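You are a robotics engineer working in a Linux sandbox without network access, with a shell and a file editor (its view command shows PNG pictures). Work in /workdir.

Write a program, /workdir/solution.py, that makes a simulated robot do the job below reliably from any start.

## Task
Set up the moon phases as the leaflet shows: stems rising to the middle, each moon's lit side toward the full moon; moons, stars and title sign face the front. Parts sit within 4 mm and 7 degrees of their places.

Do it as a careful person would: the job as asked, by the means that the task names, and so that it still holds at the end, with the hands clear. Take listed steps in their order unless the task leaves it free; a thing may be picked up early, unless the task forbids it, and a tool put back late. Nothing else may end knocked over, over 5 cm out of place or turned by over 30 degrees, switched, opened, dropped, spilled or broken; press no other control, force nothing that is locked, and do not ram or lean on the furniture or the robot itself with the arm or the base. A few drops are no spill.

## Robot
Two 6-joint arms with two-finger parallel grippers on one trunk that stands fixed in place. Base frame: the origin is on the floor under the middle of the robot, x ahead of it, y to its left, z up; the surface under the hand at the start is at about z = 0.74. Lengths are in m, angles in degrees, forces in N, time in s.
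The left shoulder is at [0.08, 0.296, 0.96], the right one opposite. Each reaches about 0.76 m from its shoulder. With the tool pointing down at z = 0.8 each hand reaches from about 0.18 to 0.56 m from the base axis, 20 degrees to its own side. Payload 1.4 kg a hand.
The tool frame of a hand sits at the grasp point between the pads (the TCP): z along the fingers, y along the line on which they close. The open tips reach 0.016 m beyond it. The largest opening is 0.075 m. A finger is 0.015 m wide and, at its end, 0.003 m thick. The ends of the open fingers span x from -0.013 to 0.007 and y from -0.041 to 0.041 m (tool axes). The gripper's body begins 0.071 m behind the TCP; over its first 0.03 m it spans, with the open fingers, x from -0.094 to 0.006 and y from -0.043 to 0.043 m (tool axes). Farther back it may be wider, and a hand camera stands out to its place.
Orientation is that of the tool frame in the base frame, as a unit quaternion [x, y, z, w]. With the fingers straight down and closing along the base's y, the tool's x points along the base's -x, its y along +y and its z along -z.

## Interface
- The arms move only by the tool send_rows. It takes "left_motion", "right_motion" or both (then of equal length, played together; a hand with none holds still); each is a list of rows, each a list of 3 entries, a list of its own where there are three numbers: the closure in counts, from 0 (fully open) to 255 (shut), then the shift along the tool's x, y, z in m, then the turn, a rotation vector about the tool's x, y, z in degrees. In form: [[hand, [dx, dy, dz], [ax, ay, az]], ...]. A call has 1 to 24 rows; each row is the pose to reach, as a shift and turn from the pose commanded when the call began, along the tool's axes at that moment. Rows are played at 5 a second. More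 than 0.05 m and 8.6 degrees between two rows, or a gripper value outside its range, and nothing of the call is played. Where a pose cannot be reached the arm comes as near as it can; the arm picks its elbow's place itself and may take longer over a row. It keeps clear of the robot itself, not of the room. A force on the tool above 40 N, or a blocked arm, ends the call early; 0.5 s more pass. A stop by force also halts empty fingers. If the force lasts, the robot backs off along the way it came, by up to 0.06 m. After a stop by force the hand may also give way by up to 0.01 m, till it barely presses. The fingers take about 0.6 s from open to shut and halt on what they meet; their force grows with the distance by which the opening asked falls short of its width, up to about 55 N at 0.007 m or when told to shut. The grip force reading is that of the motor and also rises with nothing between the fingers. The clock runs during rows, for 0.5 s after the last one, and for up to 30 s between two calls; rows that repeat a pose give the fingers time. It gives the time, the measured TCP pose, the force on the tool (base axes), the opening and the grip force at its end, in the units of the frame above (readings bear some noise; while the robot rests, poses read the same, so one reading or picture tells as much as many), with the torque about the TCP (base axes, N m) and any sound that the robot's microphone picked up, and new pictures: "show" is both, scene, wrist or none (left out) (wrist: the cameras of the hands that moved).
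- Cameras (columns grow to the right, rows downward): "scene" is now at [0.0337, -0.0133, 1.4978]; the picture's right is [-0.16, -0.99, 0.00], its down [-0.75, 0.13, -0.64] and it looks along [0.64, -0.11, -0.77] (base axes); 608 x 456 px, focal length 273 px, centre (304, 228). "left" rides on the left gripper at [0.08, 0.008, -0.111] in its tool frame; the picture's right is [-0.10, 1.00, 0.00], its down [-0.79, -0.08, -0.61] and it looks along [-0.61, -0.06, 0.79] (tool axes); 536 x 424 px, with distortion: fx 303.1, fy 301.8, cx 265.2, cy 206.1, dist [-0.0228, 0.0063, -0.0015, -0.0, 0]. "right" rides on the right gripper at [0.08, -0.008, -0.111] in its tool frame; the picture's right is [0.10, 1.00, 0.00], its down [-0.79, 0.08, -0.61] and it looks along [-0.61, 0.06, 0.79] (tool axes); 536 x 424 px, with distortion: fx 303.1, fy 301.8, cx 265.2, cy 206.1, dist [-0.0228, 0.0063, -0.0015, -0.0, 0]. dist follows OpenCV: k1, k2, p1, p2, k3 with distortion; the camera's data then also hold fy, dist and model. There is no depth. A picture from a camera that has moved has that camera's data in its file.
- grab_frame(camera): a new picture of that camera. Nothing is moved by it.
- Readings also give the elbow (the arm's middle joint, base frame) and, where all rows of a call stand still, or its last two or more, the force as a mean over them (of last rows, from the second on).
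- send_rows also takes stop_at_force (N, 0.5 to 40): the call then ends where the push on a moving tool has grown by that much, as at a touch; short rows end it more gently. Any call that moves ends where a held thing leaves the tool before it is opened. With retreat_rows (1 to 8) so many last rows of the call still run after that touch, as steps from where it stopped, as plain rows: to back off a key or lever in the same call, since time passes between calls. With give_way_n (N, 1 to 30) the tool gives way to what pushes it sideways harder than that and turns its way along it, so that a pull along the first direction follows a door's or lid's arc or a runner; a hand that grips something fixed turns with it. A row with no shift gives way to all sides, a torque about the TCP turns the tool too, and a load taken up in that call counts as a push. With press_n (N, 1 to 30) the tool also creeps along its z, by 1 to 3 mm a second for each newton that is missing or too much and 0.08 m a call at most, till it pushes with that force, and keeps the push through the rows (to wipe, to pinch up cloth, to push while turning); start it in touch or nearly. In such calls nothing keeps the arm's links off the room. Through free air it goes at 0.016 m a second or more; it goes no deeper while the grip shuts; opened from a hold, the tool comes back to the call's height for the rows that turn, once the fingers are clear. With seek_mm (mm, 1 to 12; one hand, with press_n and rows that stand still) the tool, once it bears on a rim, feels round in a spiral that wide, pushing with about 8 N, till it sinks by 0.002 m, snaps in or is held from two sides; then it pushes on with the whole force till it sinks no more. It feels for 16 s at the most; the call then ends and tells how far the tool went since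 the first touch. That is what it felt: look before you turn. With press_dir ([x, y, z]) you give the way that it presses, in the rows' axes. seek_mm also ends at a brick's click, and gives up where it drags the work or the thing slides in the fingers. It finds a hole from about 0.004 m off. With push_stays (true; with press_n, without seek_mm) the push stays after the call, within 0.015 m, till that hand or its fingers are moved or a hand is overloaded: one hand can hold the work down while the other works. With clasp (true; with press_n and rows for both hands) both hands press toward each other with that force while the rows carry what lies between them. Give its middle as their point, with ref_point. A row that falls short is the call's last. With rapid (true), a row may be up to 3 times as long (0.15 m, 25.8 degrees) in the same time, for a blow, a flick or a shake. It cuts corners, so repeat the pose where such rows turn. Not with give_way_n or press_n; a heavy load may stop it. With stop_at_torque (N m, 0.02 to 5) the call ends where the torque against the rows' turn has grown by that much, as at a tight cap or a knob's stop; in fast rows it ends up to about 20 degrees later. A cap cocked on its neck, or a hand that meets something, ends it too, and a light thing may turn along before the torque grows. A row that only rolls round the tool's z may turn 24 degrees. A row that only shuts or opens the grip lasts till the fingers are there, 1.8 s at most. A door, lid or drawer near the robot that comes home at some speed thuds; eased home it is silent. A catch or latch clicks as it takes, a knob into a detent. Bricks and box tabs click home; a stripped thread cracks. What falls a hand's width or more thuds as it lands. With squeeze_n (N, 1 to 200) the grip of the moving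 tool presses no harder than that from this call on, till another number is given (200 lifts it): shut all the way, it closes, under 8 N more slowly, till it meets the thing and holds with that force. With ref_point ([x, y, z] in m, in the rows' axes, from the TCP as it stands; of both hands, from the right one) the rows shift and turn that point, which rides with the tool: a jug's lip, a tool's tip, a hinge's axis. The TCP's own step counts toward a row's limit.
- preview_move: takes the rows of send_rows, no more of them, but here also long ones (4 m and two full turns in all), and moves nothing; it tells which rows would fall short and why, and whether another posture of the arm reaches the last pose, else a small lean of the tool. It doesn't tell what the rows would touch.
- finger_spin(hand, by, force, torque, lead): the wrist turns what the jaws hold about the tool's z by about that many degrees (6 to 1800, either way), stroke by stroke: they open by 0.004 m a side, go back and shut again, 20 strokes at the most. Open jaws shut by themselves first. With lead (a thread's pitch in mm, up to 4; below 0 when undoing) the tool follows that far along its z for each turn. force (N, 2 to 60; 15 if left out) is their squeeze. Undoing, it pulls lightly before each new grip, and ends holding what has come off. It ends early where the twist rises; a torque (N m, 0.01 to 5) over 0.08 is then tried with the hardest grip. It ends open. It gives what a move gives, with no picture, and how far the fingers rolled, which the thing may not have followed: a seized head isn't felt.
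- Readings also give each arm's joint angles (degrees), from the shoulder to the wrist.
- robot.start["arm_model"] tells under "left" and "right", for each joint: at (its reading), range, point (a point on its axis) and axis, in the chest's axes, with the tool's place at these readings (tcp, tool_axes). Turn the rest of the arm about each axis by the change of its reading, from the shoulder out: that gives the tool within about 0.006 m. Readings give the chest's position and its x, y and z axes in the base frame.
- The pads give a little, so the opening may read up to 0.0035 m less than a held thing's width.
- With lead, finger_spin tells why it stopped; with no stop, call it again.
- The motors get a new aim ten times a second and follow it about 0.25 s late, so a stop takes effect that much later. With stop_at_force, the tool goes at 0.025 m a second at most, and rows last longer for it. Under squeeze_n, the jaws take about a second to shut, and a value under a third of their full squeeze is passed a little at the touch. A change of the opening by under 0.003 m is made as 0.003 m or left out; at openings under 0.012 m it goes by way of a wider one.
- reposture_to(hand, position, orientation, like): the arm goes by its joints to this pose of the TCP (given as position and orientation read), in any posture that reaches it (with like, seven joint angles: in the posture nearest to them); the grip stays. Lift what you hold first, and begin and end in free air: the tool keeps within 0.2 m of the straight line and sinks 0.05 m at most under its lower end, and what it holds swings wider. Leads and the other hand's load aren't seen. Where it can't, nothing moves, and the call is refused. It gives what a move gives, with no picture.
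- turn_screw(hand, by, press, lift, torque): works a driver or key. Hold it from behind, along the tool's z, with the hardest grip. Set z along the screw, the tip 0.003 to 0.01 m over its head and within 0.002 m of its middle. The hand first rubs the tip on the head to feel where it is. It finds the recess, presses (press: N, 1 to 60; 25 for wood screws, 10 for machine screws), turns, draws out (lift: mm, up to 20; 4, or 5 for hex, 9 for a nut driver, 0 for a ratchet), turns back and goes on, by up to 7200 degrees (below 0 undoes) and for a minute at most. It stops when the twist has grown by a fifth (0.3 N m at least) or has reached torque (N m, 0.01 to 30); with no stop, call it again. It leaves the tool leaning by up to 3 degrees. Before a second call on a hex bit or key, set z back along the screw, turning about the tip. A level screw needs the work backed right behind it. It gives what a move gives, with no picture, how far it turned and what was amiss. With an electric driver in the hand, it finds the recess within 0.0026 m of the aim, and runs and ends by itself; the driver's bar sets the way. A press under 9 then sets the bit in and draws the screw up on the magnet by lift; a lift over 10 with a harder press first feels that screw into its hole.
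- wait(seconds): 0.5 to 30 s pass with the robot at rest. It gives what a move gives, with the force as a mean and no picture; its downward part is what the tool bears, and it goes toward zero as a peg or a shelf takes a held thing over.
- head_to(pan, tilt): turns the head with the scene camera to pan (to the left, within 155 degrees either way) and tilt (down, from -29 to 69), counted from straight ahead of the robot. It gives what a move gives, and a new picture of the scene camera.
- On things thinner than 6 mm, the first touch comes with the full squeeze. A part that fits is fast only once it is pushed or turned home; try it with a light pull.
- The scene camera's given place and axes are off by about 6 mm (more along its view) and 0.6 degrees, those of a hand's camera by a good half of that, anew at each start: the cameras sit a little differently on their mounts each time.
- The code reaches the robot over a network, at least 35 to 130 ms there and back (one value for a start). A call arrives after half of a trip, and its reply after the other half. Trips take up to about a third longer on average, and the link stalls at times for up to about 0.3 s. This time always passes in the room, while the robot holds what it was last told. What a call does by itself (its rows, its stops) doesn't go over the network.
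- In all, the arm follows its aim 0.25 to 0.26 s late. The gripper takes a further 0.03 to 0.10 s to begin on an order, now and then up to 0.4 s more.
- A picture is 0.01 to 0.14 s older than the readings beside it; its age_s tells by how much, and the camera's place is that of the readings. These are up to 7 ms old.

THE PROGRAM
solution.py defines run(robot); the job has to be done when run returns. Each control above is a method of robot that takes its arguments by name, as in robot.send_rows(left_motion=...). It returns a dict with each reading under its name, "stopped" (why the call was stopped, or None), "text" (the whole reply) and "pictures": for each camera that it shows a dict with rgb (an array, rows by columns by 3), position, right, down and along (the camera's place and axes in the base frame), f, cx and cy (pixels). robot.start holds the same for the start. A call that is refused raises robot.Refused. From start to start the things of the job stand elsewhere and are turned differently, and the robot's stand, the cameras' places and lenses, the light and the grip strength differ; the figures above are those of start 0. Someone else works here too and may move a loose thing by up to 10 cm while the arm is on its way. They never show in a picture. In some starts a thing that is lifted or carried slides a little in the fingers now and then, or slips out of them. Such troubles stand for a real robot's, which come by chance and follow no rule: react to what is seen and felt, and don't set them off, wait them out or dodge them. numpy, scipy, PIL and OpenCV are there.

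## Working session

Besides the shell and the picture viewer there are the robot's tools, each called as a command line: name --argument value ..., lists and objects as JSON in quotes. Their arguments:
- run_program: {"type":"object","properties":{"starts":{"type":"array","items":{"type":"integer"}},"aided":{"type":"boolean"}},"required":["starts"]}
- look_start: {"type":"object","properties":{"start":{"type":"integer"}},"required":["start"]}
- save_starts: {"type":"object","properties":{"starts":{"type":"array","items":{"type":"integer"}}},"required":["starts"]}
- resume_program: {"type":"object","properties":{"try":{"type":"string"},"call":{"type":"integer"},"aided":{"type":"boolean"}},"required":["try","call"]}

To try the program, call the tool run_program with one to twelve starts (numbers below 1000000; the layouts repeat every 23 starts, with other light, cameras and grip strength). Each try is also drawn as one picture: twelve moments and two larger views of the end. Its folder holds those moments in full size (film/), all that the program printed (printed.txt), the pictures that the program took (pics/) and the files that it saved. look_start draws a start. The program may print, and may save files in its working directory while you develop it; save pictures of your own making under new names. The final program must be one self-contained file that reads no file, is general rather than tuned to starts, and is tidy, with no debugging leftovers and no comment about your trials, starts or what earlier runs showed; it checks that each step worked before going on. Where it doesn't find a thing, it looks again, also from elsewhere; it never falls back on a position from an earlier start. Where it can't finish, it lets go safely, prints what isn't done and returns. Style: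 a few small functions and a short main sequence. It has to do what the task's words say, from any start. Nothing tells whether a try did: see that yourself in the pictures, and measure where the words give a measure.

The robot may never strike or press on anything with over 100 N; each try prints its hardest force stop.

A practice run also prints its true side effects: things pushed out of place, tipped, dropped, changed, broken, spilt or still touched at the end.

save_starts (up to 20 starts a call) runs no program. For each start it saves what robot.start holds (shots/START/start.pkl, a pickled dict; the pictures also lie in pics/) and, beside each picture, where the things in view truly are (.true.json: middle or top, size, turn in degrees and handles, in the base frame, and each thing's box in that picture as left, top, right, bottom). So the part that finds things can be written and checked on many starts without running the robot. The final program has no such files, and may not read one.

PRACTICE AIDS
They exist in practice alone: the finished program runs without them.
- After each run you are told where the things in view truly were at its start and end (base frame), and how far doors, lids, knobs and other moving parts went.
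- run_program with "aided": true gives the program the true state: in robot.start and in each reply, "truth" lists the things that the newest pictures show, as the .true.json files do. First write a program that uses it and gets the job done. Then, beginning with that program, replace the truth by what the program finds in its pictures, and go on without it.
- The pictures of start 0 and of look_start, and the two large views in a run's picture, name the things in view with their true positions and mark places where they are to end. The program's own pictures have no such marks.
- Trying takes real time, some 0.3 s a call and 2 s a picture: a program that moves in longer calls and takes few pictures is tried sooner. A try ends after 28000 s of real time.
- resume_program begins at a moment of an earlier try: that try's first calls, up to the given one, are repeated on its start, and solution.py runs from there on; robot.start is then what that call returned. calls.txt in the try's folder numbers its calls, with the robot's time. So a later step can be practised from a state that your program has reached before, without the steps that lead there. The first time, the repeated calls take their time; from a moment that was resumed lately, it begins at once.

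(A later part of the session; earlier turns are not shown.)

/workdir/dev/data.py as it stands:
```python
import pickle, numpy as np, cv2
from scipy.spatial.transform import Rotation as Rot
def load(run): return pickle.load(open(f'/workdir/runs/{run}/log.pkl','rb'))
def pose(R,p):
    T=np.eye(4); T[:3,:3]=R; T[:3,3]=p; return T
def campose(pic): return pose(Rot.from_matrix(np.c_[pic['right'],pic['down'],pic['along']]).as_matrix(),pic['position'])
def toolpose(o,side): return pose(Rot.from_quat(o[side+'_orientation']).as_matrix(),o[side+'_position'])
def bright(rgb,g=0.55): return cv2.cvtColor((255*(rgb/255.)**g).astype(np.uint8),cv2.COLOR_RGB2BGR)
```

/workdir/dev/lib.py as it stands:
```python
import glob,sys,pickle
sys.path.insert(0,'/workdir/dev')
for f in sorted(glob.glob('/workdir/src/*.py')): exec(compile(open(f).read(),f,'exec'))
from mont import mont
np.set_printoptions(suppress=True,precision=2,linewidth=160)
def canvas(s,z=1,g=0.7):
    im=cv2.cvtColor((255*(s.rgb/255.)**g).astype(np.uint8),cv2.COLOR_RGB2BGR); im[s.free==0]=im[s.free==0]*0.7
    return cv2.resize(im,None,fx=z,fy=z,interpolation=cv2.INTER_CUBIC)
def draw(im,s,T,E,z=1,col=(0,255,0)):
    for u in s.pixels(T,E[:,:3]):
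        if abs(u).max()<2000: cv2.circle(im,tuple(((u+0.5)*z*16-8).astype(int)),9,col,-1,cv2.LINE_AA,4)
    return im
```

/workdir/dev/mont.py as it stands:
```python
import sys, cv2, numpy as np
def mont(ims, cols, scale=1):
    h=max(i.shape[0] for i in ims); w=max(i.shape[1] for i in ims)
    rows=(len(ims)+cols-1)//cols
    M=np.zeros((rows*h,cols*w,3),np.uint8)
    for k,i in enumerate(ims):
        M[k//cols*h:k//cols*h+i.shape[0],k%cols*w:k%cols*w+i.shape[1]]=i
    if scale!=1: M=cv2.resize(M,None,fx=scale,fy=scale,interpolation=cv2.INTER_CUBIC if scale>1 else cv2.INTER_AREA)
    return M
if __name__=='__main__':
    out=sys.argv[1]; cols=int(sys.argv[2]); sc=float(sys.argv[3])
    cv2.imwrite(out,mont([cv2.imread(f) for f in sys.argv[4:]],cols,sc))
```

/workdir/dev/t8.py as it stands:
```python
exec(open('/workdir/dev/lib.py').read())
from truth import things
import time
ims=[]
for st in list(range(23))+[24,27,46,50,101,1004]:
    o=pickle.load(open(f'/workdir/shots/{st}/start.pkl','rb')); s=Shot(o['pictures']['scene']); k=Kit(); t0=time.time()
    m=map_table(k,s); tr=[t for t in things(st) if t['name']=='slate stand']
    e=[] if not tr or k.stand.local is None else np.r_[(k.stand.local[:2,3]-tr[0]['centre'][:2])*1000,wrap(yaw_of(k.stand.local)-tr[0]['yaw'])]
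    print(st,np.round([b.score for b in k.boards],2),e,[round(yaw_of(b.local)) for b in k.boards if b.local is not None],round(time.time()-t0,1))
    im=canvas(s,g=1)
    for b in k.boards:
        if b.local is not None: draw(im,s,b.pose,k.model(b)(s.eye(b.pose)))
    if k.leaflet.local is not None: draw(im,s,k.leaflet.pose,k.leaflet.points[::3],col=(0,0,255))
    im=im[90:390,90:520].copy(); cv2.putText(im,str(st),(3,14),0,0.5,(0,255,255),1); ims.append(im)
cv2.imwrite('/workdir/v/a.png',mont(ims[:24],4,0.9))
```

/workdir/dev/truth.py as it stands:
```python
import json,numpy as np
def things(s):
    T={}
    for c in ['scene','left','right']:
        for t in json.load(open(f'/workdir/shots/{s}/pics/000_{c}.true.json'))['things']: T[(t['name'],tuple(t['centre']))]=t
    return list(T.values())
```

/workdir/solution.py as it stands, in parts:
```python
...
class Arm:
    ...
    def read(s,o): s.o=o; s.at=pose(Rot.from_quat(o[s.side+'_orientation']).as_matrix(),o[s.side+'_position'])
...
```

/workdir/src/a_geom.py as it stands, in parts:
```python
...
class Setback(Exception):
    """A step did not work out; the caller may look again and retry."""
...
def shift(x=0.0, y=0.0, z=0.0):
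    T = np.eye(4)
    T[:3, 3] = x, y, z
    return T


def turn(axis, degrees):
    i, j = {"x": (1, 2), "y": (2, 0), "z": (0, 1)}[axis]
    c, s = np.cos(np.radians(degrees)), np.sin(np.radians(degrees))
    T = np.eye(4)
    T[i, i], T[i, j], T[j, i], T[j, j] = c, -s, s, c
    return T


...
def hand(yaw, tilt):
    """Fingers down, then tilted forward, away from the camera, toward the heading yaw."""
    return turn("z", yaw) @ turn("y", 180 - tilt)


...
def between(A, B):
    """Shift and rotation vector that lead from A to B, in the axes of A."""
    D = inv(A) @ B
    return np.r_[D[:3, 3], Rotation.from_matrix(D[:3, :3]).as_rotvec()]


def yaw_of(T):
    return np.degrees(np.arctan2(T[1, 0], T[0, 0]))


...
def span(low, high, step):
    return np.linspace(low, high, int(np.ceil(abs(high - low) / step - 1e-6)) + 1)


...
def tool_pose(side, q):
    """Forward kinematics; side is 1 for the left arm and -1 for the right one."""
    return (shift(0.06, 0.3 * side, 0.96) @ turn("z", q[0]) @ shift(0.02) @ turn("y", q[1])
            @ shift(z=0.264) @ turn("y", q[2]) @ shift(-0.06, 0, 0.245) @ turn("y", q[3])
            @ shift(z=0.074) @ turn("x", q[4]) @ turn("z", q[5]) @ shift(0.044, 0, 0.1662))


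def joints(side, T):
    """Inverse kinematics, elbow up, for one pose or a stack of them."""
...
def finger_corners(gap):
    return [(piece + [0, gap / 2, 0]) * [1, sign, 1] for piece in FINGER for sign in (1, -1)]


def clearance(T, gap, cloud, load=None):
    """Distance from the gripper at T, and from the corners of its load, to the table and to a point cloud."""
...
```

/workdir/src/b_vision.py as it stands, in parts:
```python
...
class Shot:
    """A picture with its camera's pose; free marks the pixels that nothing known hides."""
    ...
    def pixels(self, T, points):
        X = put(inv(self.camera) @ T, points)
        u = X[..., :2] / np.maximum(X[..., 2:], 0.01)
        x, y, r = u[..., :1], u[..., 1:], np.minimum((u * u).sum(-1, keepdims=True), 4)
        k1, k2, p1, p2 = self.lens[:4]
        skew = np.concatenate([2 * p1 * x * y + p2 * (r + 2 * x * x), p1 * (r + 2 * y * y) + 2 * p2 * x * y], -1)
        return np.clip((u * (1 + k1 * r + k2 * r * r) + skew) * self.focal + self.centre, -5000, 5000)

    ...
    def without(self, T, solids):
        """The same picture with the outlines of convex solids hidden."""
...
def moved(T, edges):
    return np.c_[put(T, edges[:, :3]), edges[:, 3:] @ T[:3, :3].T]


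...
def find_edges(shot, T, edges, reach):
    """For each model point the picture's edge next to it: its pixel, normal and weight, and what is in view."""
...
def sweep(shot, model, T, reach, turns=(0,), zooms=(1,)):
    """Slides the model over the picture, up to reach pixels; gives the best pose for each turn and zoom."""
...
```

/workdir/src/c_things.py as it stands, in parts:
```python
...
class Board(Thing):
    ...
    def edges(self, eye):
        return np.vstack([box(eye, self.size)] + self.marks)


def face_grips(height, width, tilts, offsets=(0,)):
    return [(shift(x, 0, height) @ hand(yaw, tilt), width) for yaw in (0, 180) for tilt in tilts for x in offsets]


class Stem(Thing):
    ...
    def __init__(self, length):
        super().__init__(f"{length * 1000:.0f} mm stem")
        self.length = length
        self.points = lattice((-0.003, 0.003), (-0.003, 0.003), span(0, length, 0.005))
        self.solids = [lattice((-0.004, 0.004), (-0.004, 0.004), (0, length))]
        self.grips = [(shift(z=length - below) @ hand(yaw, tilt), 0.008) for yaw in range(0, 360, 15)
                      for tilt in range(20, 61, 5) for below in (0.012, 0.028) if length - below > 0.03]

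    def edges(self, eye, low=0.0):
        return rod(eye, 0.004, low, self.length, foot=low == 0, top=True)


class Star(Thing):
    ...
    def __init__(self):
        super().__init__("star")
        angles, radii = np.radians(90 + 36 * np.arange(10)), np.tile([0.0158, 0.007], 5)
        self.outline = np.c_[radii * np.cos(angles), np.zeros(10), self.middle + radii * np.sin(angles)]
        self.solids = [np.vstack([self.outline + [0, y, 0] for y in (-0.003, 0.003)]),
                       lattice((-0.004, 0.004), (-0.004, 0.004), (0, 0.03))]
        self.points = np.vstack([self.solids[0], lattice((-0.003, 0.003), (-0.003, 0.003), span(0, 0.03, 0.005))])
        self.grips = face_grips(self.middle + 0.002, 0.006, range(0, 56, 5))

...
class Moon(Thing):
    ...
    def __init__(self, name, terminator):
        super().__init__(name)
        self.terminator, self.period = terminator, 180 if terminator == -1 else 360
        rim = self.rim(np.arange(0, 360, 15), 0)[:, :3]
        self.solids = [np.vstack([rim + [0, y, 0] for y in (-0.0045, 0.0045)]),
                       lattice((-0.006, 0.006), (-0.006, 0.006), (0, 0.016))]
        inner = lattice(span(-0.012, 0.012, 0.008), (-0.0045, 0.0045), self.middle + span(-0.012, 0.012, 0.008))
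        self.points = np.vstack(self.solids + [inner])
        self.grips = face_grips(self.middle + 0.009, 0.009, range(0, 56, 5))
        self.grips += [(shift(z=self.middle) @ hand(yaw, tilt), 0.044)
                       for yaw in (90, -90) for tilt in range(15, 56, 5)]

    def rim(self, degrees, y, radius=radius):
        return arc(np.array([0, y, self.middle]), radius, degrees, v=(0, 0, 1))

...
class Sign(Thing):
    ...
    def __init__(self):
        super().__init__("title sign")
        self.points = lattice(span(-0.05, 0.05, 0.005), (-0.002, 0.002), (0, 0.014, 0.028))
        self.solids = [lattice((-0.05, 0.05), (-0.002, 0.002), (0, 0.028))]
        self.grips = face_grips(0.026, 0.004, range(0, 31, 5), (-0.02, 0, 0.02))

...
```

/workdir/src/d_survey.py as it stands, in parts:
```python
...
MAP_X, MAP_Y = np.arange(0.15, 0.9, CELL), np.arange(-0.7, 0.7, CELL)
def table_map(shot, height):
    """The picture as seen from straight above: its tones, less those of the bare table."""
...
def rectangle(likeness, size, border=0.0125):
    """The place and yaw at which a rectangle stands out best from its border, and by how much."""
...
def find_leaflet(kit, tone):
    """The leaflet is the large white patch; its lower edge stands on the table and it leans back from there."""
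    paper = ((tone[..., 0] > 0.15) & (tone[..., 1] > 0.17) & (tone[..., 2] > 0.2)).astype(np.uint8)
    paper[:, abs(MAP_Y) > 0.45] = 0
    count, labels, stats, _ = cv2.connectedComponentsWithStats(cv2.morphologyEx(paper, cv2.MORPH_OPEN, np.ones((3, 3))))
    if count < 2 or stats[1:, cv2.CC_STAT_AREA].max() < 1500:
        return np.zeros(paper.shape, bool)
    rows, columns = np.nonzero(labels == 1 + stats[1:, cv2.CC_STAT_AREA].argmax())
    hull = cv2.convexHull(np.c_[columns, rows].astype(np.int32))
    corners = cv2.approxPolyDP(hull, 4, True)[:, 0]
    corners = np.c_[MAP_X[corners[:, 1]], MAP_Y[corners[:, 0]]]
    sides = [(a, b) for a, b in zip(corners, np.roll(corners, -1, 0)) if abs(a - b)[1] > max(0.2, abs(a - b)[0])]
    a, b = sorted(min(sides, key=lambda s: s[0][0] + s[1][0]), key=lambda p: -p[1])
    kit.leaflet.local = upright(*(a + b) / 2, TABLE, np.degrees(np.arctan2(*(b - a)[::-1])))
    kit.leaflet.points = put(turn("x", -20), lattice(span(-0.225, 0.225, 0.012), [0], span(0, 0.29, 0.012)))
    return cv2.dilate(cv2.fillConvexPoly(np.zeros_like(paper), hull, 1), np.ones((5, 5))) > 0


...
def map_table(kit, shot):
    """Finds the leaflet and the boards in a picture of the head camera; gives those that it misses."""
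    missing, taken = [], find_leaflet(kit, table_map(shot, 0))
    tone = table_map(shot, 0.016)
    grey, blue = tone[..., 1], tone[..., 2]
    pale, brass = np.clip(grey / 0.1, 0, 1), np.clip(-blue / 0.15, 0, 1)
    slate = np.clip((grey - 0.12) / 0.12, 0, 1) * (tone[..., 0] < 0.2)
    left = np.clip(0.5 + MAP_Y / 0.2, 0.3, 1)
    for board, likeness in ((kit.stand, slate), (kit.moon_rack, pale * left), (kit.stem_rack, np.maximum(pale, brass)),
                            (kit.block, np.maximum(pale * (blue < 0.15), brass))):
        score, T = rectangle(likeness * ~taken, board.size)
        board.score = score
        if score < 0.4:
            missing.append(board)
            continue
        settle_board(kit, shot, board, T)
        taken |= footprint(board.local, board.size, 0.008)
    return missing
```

View /workdir/v/a.png

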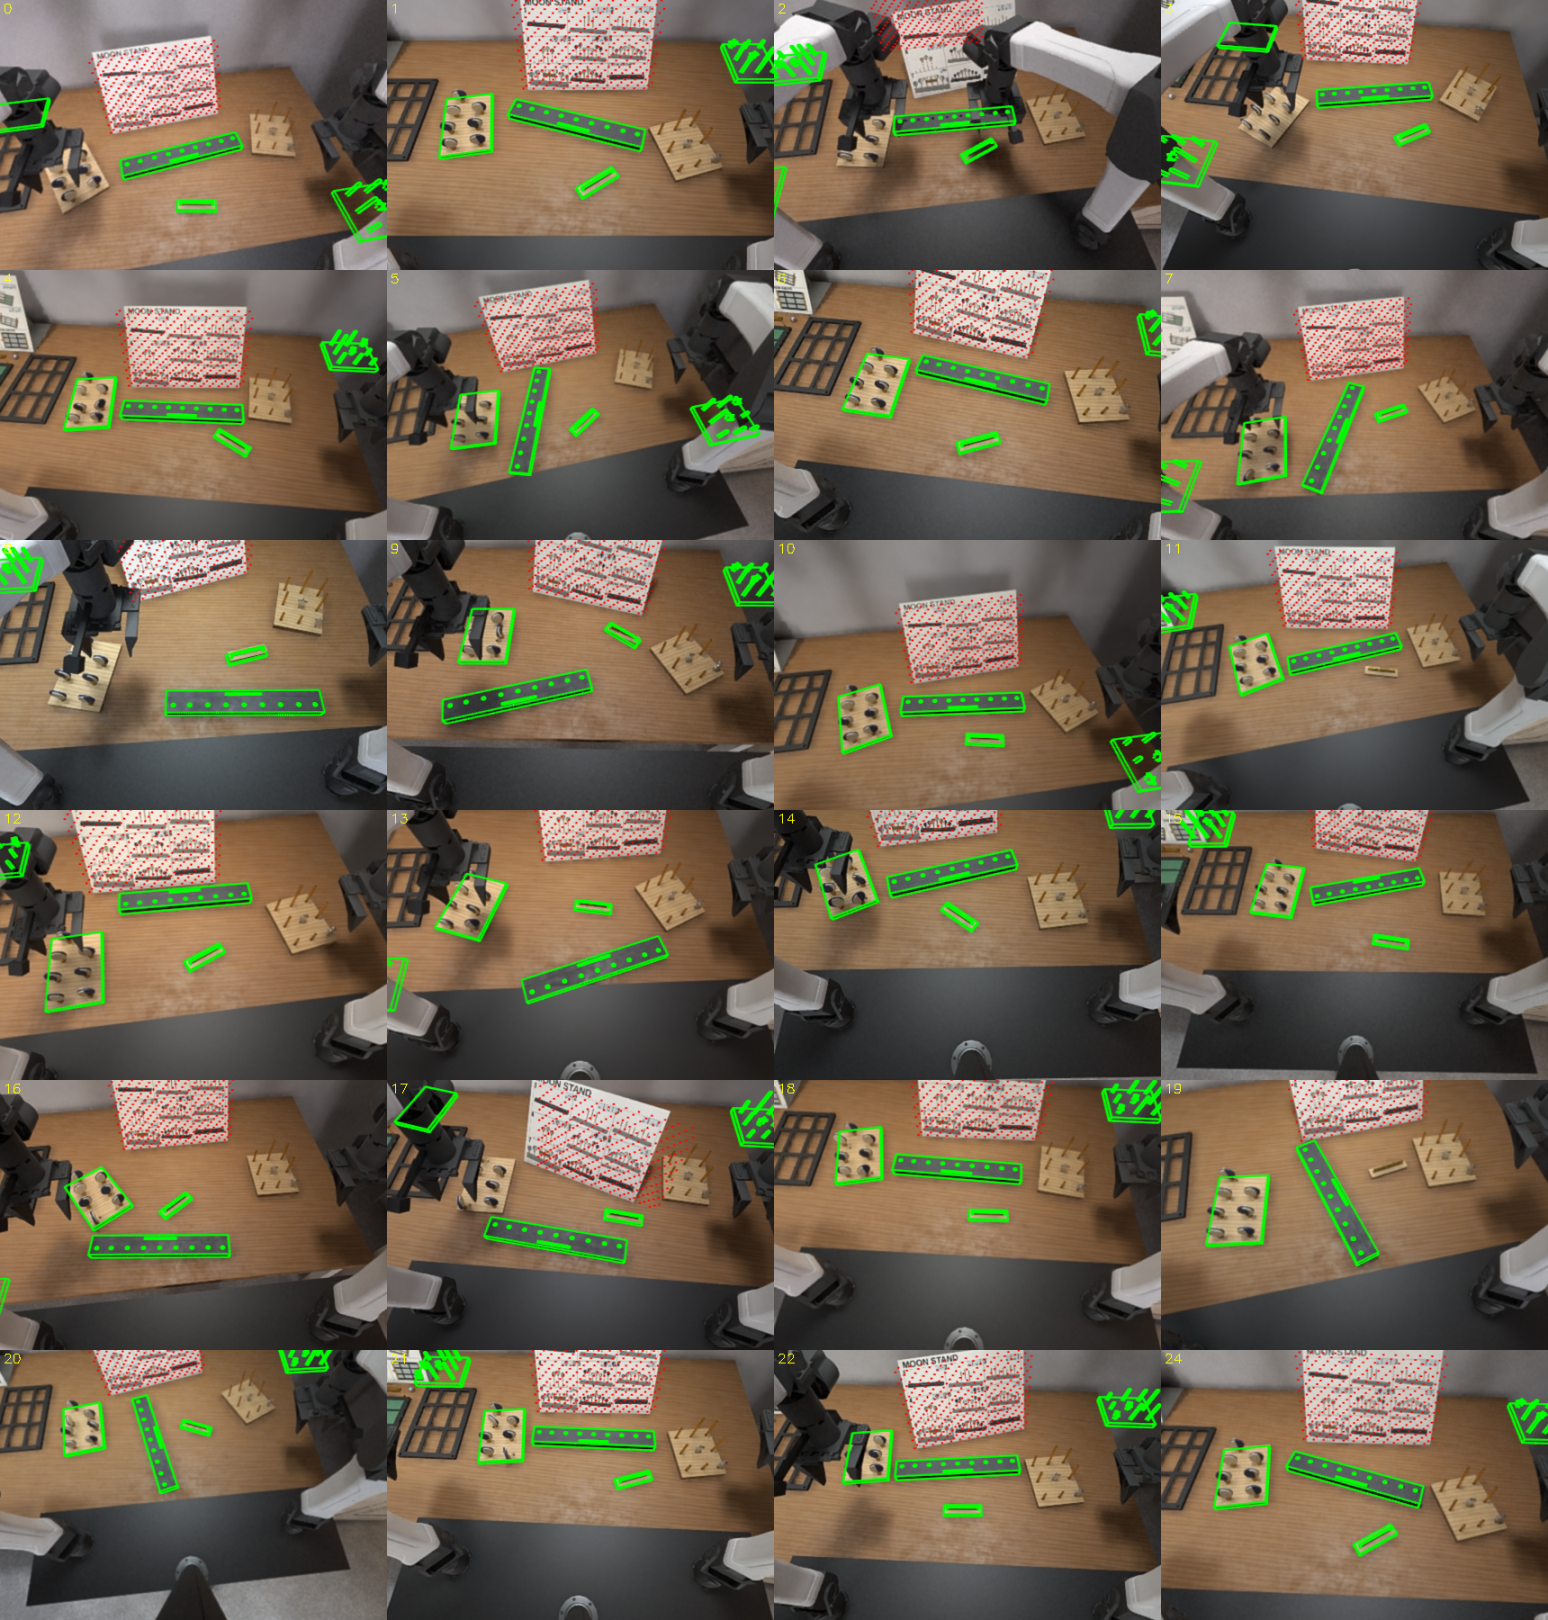

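```bash
cd /workdir; python - <<'E'
import re
s=open('src/d_survey.py').read()
old=s[s.index('    grey, blue = tone[..., 1], tone[..., 2]'):s.index('        score, T = rectangle(')]
new='''    light, grey, blue = tone.transpose(2, 0, 1)
    slate = np.clip((grey - 0.12) / 0.12, 0, 1) * (light < 0.2)
    brass = np.clip(-blue / 0.15, 0, 1) * (grey > 0)
    wood = np.maximum(np.clip((grey - 0.6 * np.maximum(blue, 0)) / 0.08, 0, 1) * (blue < 0.17), brass)
    wood *= ~cv2.dilate(cv2.morphologyEx((slate > 0.9).astype(np.uint8), cv2.MORPH_OPEN, np.ones((15, 15))),
                        np.ones((5, 5))).astype(bool)
    filled = cv2.morphologyEx(wood, cv2.MORPH_CLOSE, np.ones((13, 13))) / 2 + wood / 2
    left = np.clip(0.5 + MAP_Y / 0.2, 0.3, 1)
    for board, likeness in ((kit.stand, slate), (kit.moon_rack, filled * left), (kit.stem_rack, wood), (kit.block, wood)):
'''
s=s.replace(old,new); open('src/d_survey.py','w').write(s)
E
cat > dev/t9.py <<'E'
exec(open('/workdir/dev/lib.py').read())
ims=[]
for st in (17,0,12):
    o=pickle.load(open(f'/workdir/shots/{st}/start.pkl','rb')); s=Shot(o['pictures']['scene']); k=Kit(); tone=table_map(s,0)
    paper = ((tone[..., 0] > 0.15) & (tone[..., 1] > 0.17) & (tone[..., 2] > 0.2)).astype(np.uint8)
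    t=find_leaflet(k,tone); ims.append(np.dstack([paper*255,t*255,np.clip(100+tone[...,0]*200,0,255)]).astype(np.uint8)[::-1,::-1].copy()); print(k.leaflet.local[:2,3],yaw_of(k.leaflet.local))
cv2.imwrite('/workdir/v/b.png',mont(ims,3,0.9))
E
python dev/t8.py | awk '{printf "%s | ",$0} NR%2==0{print ""}'; python dev/t9.py
```

```text
0 [0.86 0.49 0.52 0.67] [ 7.   -3.22 -0.79] [-83, -106, -63, -100] 0.8 | 1 [0.86 0.53 0.63 0.6 ] [ 2.09  5.35 -0.87] [-107, -74, -81, -58] 0.8 | 
2 [0.63 0.41 0.56 0.21] [ 6.77 25.23 -0.95] [-91, -85, -97] 0.7 | 3 [0.91 0.51 0.69 0.63] [ 4.21 -0.72 -0.2 ] [-78, -120, -113, -59] 0.8 | 
4 [0.85 0.56 0.68 0.56] [10.92  6.08 -0.64] [-89, -95, -82, -121] 0.8 | 5 [0.81 0.53 0.62 0.71] [4.34 2.41 0.07] [-17, -115, -95, -57] 0.8 | 
6 [0.91 0.57 0.7  0.66] [13.39 -1.17  0.19] [-99, -79, -92, -67] 0.8 | 7 [0.84 0.49 0.56 0.42] [-9.86 -0.57 -0.38] [-21, -70, -82, -72] 0.8 | 
8 [0.9  0.48 0.53 0.44] [  7.95 -11.02   0.59] [87, -108, -103, -79] 0.8 | 9 [0.91 0.59 0.58 0.49] [-4.69  1.73 -0.41] [-75, -61, -89, -119] 0.8 | 
10 [0.87 0.5  0.71 0.65] [0.7  1.9  0.33] [-95, -68, -75, -100] 0.9 | 11 [0.85 0.52 0.7  0.58] [ 2.5  12.77 -0.32] [-85, -88, -76, -107] 0.9 | 
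12 [0.86 0.5  0.63 0.62] [-0.39 -9.13 -0.35] [89, -80, -87, -67] 1.0 | 13 [0.71 0.61 0.62 0.53] [ 4.98 -3.63  0.08] [106, -65, -109, -101] 0.9 | 
14 [0.88 0.57 0.48 0.59] [  3.57 -12.65  -0.26] [-76, -84, -67, -128] 0.9 | 15 [0.89 0.59 0.75 0.7 ] [-3.05 -8.97 -0.75] [102, -94, -97, -100] 0.8 | 
16 [0.92 0.55 0.7  0.52] [15.95 -8.78 -0.08] [84, -91, -57, -54] 0.7 | 17 [0.86 0.37 0.53 0.43] [-10.99   5.22   0.21] [-96, -90, -96] 0.7 | 
18 [0.88 0.56 0.68 0.67] [ 0.92  4.31 -0.74] [-93, -98, -79, -89] 0.7 | 19 [0.87 0.55 0.61 0.45] [-0.03 -8.14 -0.13] [15, -93, -99, -82] 0.8 | 
20 [0.83 0.59 0.67 0.58] [12.94 -0.29  0.11] [13, -64, -82, -114] 0.7 | 21 [0.88 0.48 0.64 0.53] [ 2.75 -3.23 -1.01] [-91, -82, -84, -72] 0.8 | 
22 [0.91 0.61 0.48 0.7 ] [1.14 4.74 0.07] [-84, -81, -82, -87] 0.7 | 24 [0.88 0.57 0.64 0.69] [ 3.24 25.37  0.12] [-106, -73, -80, -57] 0.8 | 
27 [0.86 0.55 0.69 0.59] [ 10.65 -12.23  -0.54] [-89, -96, -82, -121] 0.7 | 46 [0.86 0.56 0.62 0.67] [-2.49 -5.06 -0.69] [-83, -105, -63, -100] 0.7 | 
50 [0.88 0.53 0.57 0.56] [0.35 2.1  0.01] [-88, -95, -82, -121] 0.8 | 101 [0.89 0.58 0.69 0.41] [-5.33  8.02  0.16] [-76, -62, -89, -119] 0.7 | 
1004 [0.87 0.55 0.74 0.68] [ 8.78 -1.36  0.18] [103, -93, -96, -99] 0.8 | [ 0.48 -0.01] -109.41148685868399
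[ 0.7  -0.02] -84.18751761688713
[0.64 0.04] -90.6902771978651
```

View /workdir/v/b.png

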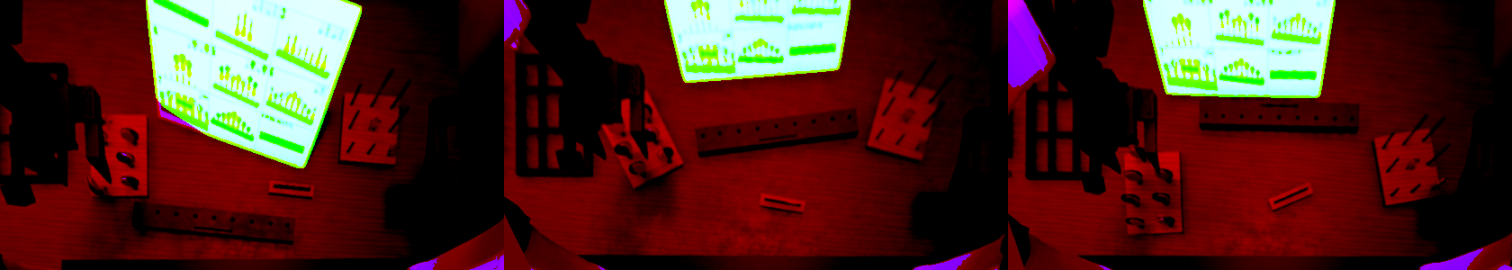

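```bash
cd /workdir; python - <<'E'
s=open('src/d_survey.py').read()
s=s.replace("(tone[..., 0] > 0.15) & (tone[..., 1] > 0.17)","(tone[..., 0] > 0.05) & (tone[..., 1] > 0.17)")
s=s.replace("cv2.morphologyEx(paper, cv2.MORPH_OPEN, np.ones((3, 3))))","paper)")
s=s.replace("if score < 0.4:","if score < 0.3:")
s=s.replace("span(-0.225, 0.225, 0.012)","span(-0.215, 0.215, 0.012)")
open('src/d_survey.py','w').write(s)
s=open('src/c_things.py').read()
s=s.replace('''def face_grips(height, width, tilts, offsets=(0,)):
    return [(shift(x, 0, height) @ hand(yaw, tilt), width) for yaw in (0, 180) for tilt in tilts for x in offsets]
''','''def grips(width, heights, yaws, tilts, offsets=(0,)):
    """Ways to hold a part 10 mm behind the fingertips: the tool's pose in the part's frame, and the width."""
    return [(shift(x, 0, z) @ hand(yaw, tilt) @ shift(z=-0.006), width)
            for x, z, yaw, tilt in itertools.product(offsets, heights, yaws, tilts)]
''')
a=s.index("        self.grips = [(shift(z=length - below)"); b=s.index("    def edges(self, eye, low=0.0):\n        return rod(eye, 0.004, low, self.length")
s=s[:a]+'''        heights = [z for z in (length - 0.012, length - 0.028, length - 0.044) if z > 0.035]
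        self.grips = grips(0.008, heights, [0], range(15, 61, 5))

'''+s[b:]
s=s.replace("face_grips(self.middle + 0.002, 0.006, range(0, 56, 5))","grips(0.006, [self.middle + 0.002], (0, 180), range(0, 56, 5))")
a=s.index("        self.grips = face_grips(self.middle + 0.009"); b=s.index("    def rim(")
s=s[:a]+'''        self.grips = (grips(0.009, [self.middle + 0.012], (0, 180), range(0, 56, 5))
                      + grips(0.044, [self.middle], (90, -90), range(15, 56, 5)))

'''+s[b:]
s=s.replace("face_grips(0.026, 0.004, range(0, 31, 5), (-0.02, 0, 0.02))","grips(0.004, [0.028], (0, 180), range(0, 31, 5), (-0.02, 0, 0.02))")
open('src/c_things.py','w').write(s)
E
cat > src/e_arm.py <<'E'


# ---------------------------------------------------------------- one arm

class Arm:
    """An arm whose readings are corrected by what its camera sees.

    error holds six joint offsets and a shift that lead from the read pose to the true one.
    lag is how far the joints trail their aim.
    """

    def __init__(self, robot, kit, name):
        self.robot, self.kit, self.name, self.side = robot, kit, name, 1 if name == "left" else -1
        self.note(robot.start)
        self.aim, self.gap, self.lag, self.error = self.read, OPEN, np.zeros(6), np.zeros(9)
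        self.doubt = np.diag(np.r_[1, 1.5, 1.5, 2, 2, 2.5, 0.012, 0.012, 0.004] ** 2)
        self.mount = inv(self.read) @ Shot(robot.start["pictures"][name]).camera

    def note(self, reply):
        self.read = pose(Rotation.from_quat(reply[self.name + "_orientation"]), reply[self.name + "_position"])
        self.opening = reply[self.name + "_finger_gap"]

    def corrected(self, error):
        return shift(*error[6:]) @ tool_pose(self.side, joints(self.side, self.read) + error[:6])

    @property
    def pose(self):
        return self.corrected(self.error)

    @property
    def held(self):
        return next((part for part in self.kit.parts if part.on is self), None)

    def learn(self, true_pose):
        """Kalman step that makes the corrected pose agree with the one that the camera gave."""
        self.doubt += np.diag(np.r_[[0.2] * 6, [0.002] * 3] ** 2)
        for _ in range(2):
            now = self.pose
            J = np.stack([between(now, self.corrected(self.error + step)) for step in np.eye(9) * 1e-4], 1) / 1e-4
            gain = self.doubt @ J.T @ inv(J @ self.doubt @ J.T + np.eye(6) * 1e-10)
            self.error = self.error + gain @ between(now, true_pose)
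        self.doubt -= gain @ J @ self.doubt

    def joints_for(self, T):
        return joints(self.side, shift(*-self.error[6:]) @ T) - self.error[:6] - self.lag

    def play(self, aims, gap=None, **options):
        """Sends a list of aims as rows. A stop or a pose out of reach is a setback."""
        self.gap = self.gap if gap is None else min(gap, OPEN)
        counts = int(round(255 * (1 - self.gap / OPEN)))
        for first in range(0, len(aims), 20):
            steps = [between(self.aim, T) for T in aims[first:first + 20]]
            rows = [[counts, step[:3].tolist(), np.degrees(step[3:]).tolist()] for step in steps]
            reply = self.robot.send_rows(**{self.name + "_motion": rows}, **options)
            self.note(reply)
            self.aim = aims[first + len(rows) - 1]
            if reply["stopped"] or "out of reach" in reply["text"]:
                self.aim, self.lag = self.read, np.zeros(6)
                raise Setback(f"the {self.name} arm was stopped: {reply['stopped'] or 'out of reach'}")

    def ramp(self, q, step=0.035, twist=7):
        """Aims on the joints' straight way to each of the joint vectors q in turn."""
        aims, last = [], joints(self.side, self.aim)
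        for goal in q:
            probes = [tool_pose(self.side, last + (goal - last) * k / 8) for k in range(9)]
            moves = np.array([between(a, b) for a, b in zip(probes, probes[1:])])
            count = 1 + int(8 * max(norm(moves[:, :3], axis=1).max() / step,
                                    np.degrees(norm(moves[:, 3:], axis=1).max()) / twist))
            aims += [tool_pose(self.side, last + (goal - last) * (k + 1) / count) for k in range(count)]
            last = goal
        return aims

    def glide(self, *path, step=0.012, gap=None):
        """Short moves through the given poses."""
        aims = self.ramp([self.joints_for(T) for T in path], step, 5)
        self.play(aims + aims[-1:], gap)

    def rest_here(self):
        """Takes the present lag as given, so that the next move starts from where the hand truly is."""
        self.lag = joints(self.side, self.read) - joints(self.side, self.aim)

    def settle(self, goal, tip, tolerance=0.0005):
        """Comes down onto a pose with every joint moving the same way each time, till the tip is there."""
        for _ in range(5):
            q = self.joints_for(goal)
            rise = self.joints_for(shift(z=0.008) @ goal) - q
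            back = rise + np.r_[0.6, 0.5 * np.sign(rise[1:4]), 0.9, 0.9]
            self.play(self.ramp([q + back * share for share in (1, 1, 0.6, 0.3, 0, 0)]))
            self.rest_here()
            miss = put(self.pose, tip) - put(goal, tip)
            if norm(miss[:2]) < tolerance and abs(miss[2]) < 0.002:
                return

    def fingers(self, gap):
        self.play([self.aim] * 3, gap)

    def travel(self, goal, gap=None):
        """Goes a longer way, with the shoulder raised as far as it takes to keep clear of everything."""
        self.lag, held = np.zeros(6), self.held
        cloud, load = self.kit.cloud(held), held and put(held.local, held.points[::3])
        start, end = joints(self.side, self.pose), joints(self.side, goal)
        width = max(self.opening, gap or 0)

        def raised(q, degrees):
            return np.clip(q + np.array([0, -1, 0, 0.7, 0, 0]) * degrees, JOINT_LOW + 4, JOINT_HIGH - 4)

        def room(way):
            legs = [a + (b - a) * k for a, b in zip(way, way[1:]) for k in span(0, 1, 3 / (abs(b - a).max() + 3))]
            poses = [tool_pose(self.side, q) for q in legs]
            needed = [min(0.03, 0.004 + 0.25 * min(norm(T[:3, 3] - E[:3, 3]) for E in (self.pose, goal))) for T in poses]
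            return min(clearance(T, width, cloud, load) - need for T, need in zip(poses, needed))
        best = -1, None
        for up, down in sorted(itertools.product((0, 8, 16, 28, 42), repeat=2), key=sum):
            way = [start, raised(start, up), raised(end, down), end]
            best = max(best, (room(way), way), key=lambda b: b[0])
            if best[0] >= 0:
                break
        aims = self.ramp([self.joints_for(tool_pose(self.side, q)) for q in best[1][1:]])
        self.play(aims + aims[-1:], gap)

    def park(self):
        if abs(joints(self.side, self.aim)[0] - 75 * self.side) > 8:
            self.travel(tool_pose(self.side, [75 * self.side, -10, 100, 80, 0, 0]))

    def picture(self):
        """A new picture, placed by the corrected pose, with the gripper masked."""
        reply = self.robot.grab_frame(camera=self.name)
        shot = Shot(reply["pictures"][self.name])
        shot.camera = self.pose @ self.mount
        return shot

    def look(self):
        return self.picture().without(self.pose, finger_corners(self.opening) + BODY[:1])

    def locate(self, shot, board, skip=None, wide=False):
        """Fits a board in a picture and corrects the arm's pose, and the picture's, by it."""
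        held, model = self.held, self.kit.model(board, skip)
        view = shot.without(held.pose, held.solids) if held else shot
        spread = [0.01, 0.01, 0.01, 2, 2, 3]
        middle = shift(*put(inv(board.pose), self.pose[:3, 3]))

        def about_hand(eye):
            return moved(inv(middle), model(put(middle, eye)))
        guess = board.pose @ middle
        seen, quality = fit([view], about_hand, guess, spread)
        if wide or quality < 0.7:
            for start in sweep(view, about_hand, guess, 70 if wide else 30, (-4, -2, 0, 2, 4), (0.96, 1, 1.04))[:4]:
                seen, quality = max((seen, quality), fit([view], about_hand, guess, spread, start=start), key=lambda f: f[1])
        self.quality = quality
        if quality < 0.45:
            raise Setback(f"the {board.name} is not where it was")
        self.learn(guess @ inv(seen) @ self.pose)
        shot.camera = self.pose @ self.mount
E
cat > dev/t10.py <<'E'
exec(open('/workdir/dev/lib.py').read())
from data import toolpose
ims=[]
for side in ('left','right'):
  for st in (1,4,10):
    o=pickle.load(open(f'/workdir/shots/{st}/start.pkl','rb')); s=Shot(o['pictures'][side]); T=toolpose(o,side)
    im=canvas(s,2,0.5)
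    for piece in finger_corners(0.075):
        for u in s.pixels(T,piece): cv2.circle(im,tuple(((u+.5)*2).astype(int)),2,(0,255,0),-1)
    ims.append(im[280:700,20:1060])
cv2.imwrite('/workdir/v/a.png',mont([ims[i] for i in (0,3,1,4)],2,0.8))
E
python dev/t10.py; grep -n "grab_frame" -r runs/00[2-8]*/calls.txt | head -3
```

```text
runs/004_start1/calls.txt:17:17 27.5 s grab_frame
runs/005_start1/calls.txt:19:19 31.5 s grab_frame
runs/005_start1/calls.txt:21:21 34.3 s grab_frame
```

View /workdir/v/a.png

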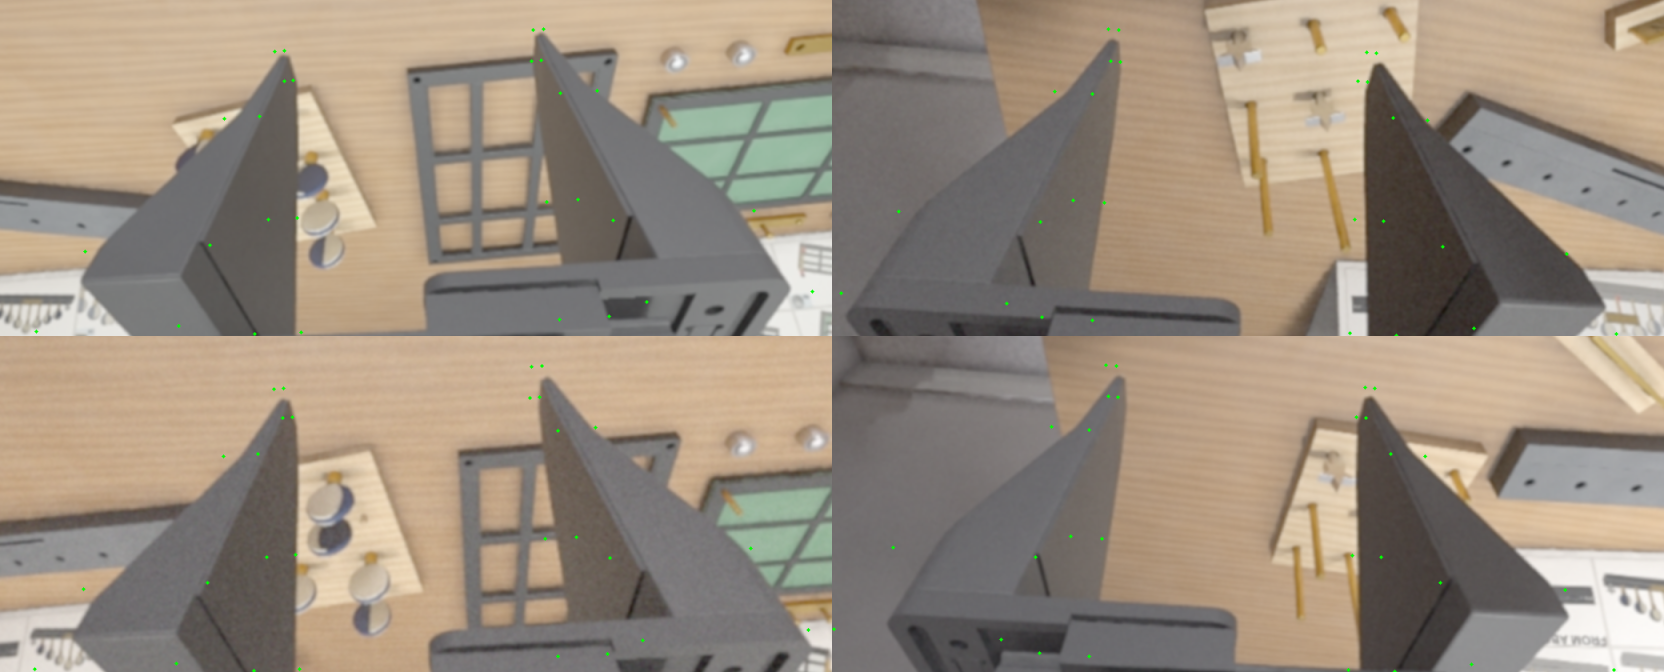

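```bash
cd /workdir; cat > dev/t11.py <<'E'
exec(open('/workdir/dev/lib.py').read())
from data import toolpose
from scipy.optimize import least_squares
import os
def fm(v,gap=0.075):
    v=np.array(v); E=[]
    P=[((-6,v[0],13),(-36,v[1],-19)),((7,v[2],13),(7,v[3],-14)),((7,v[4],-19),(7,v[5],-44)),((7,0.6,v[6]),(7,2.0,v[6]))]
    for k,(a,b) in enumerate(P):
        for sg in (1,-1):
            f=lambda p:(np.array(p)/1000+[0,gap/2,0])*[1,sg,1]
            a_,b_=f(a),f(b); n=[14,10,8,4][k]; E.append(np.c_[a_+np.outer((np.arange(n)+.5)/n,b_-a_),np.tile((b_-a_)/norm(b_-a_),(n,1))])
    return np.vstack(E)
D=[]
for st in sorted(map(int,os.listdir('/workdir/shots'))):
    o=pickle.load(open(f'/workdir/shots/{st}/start.pkl','rb'))
    for side in ('left','right'):
        s=Shot(o['pictures'][side]); s.camera=inv(toolpose(o,side))@s.camera; D.append(s)
v=np.array([0,0,3,9,10,20,15.])
for it in range(4):
    out=[]
    for s in D:
        m=lambda e:fm(v); sp=[.004,.004,.004,.35,.35,.35]
        out.append(fit([s],m,np.eye(4),sp,(5,3,2,2),start=sweep(s,m,np.eye(4),14)[0]))
    t=np.array([between(np.eye(4),T) for T,q in out]); print(v,'q',np.percentile([q for T,q in out],[0,10,50]),'mean',t[::2,:3].mean(0)*1000,t[1::2,:3].mean(0)*1000,'sd',t[:,:3].std(0)*1000)
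    F=[find_edges(s,T,fm(v),2.5) for s,(T,q) in zip(D,out)]; mean=t[:,:3].mean(0)*[1,0,1]
    res=lambda u:np.concatenate([((s.pixels(shift(*-mean*0.7)@T,fm(u)[:,:3])-f[0])*f[1]).sum(1)*f[2] for s,(T,q),f in zip(D,out,F)])
    r=least_squares(res,v,loss='cauchy',f_scale=0.7); v=r.x
print(v,np.median(abs(r.fun)))
ims=[draw(canvas(D[i],2,.5),D[i],out[i][0],fm(v),2)[280:620,100:960] for i in np.argsort([q for T,q in out])[[0,1,10,30]]]
cv2.imwrite('/workdir/v/a.png',mont(ims,2,0.9))
E
python dev/t11.py; sed -n 17p runs/004_start1/calls.txt; grep -n "grab" -A3 runs/005_start1/printed.txt | head
```

```text
[ 0.  0.  3.  9. 10. 20. 15.] q [0.47 0.51 0.64] mean [-0.64  0.18 -1.21] [ 0.26 -0.94 -1.32] sd [2.96 1.88 2.57]
[-0.3   1.14  2.42  7.35  9.48 19.78 13.7 ] q [0.54 0.92 0.98] mean [-0.44  0.16 -0.54] [ 0.49 -0.91 -0.42] sd [3.32 1.85 2.95]
[-0.31  1.25  2.4   7.2   9.4  19.8  13.25] q [0.56 0.92 0.98] mean [-0.44  0.15 -0.23] [ 0.51 -0.9  -0.13] sd [3.32 1.85 2.9 ]
[-0.29  1.27  2.38  7.2   9.38 19.84 13.12] q [0.56 0.93 0.99] mean [-0.45  0.14 -0.13] [ 0.5  -0.9  -0.02] sd [3.31 1.85 2.89]
[-0.28  1.28  2.37  7.2   9.39 19.87 13.09] 0.13687146200996353
17 27.5 s grab_frame
```

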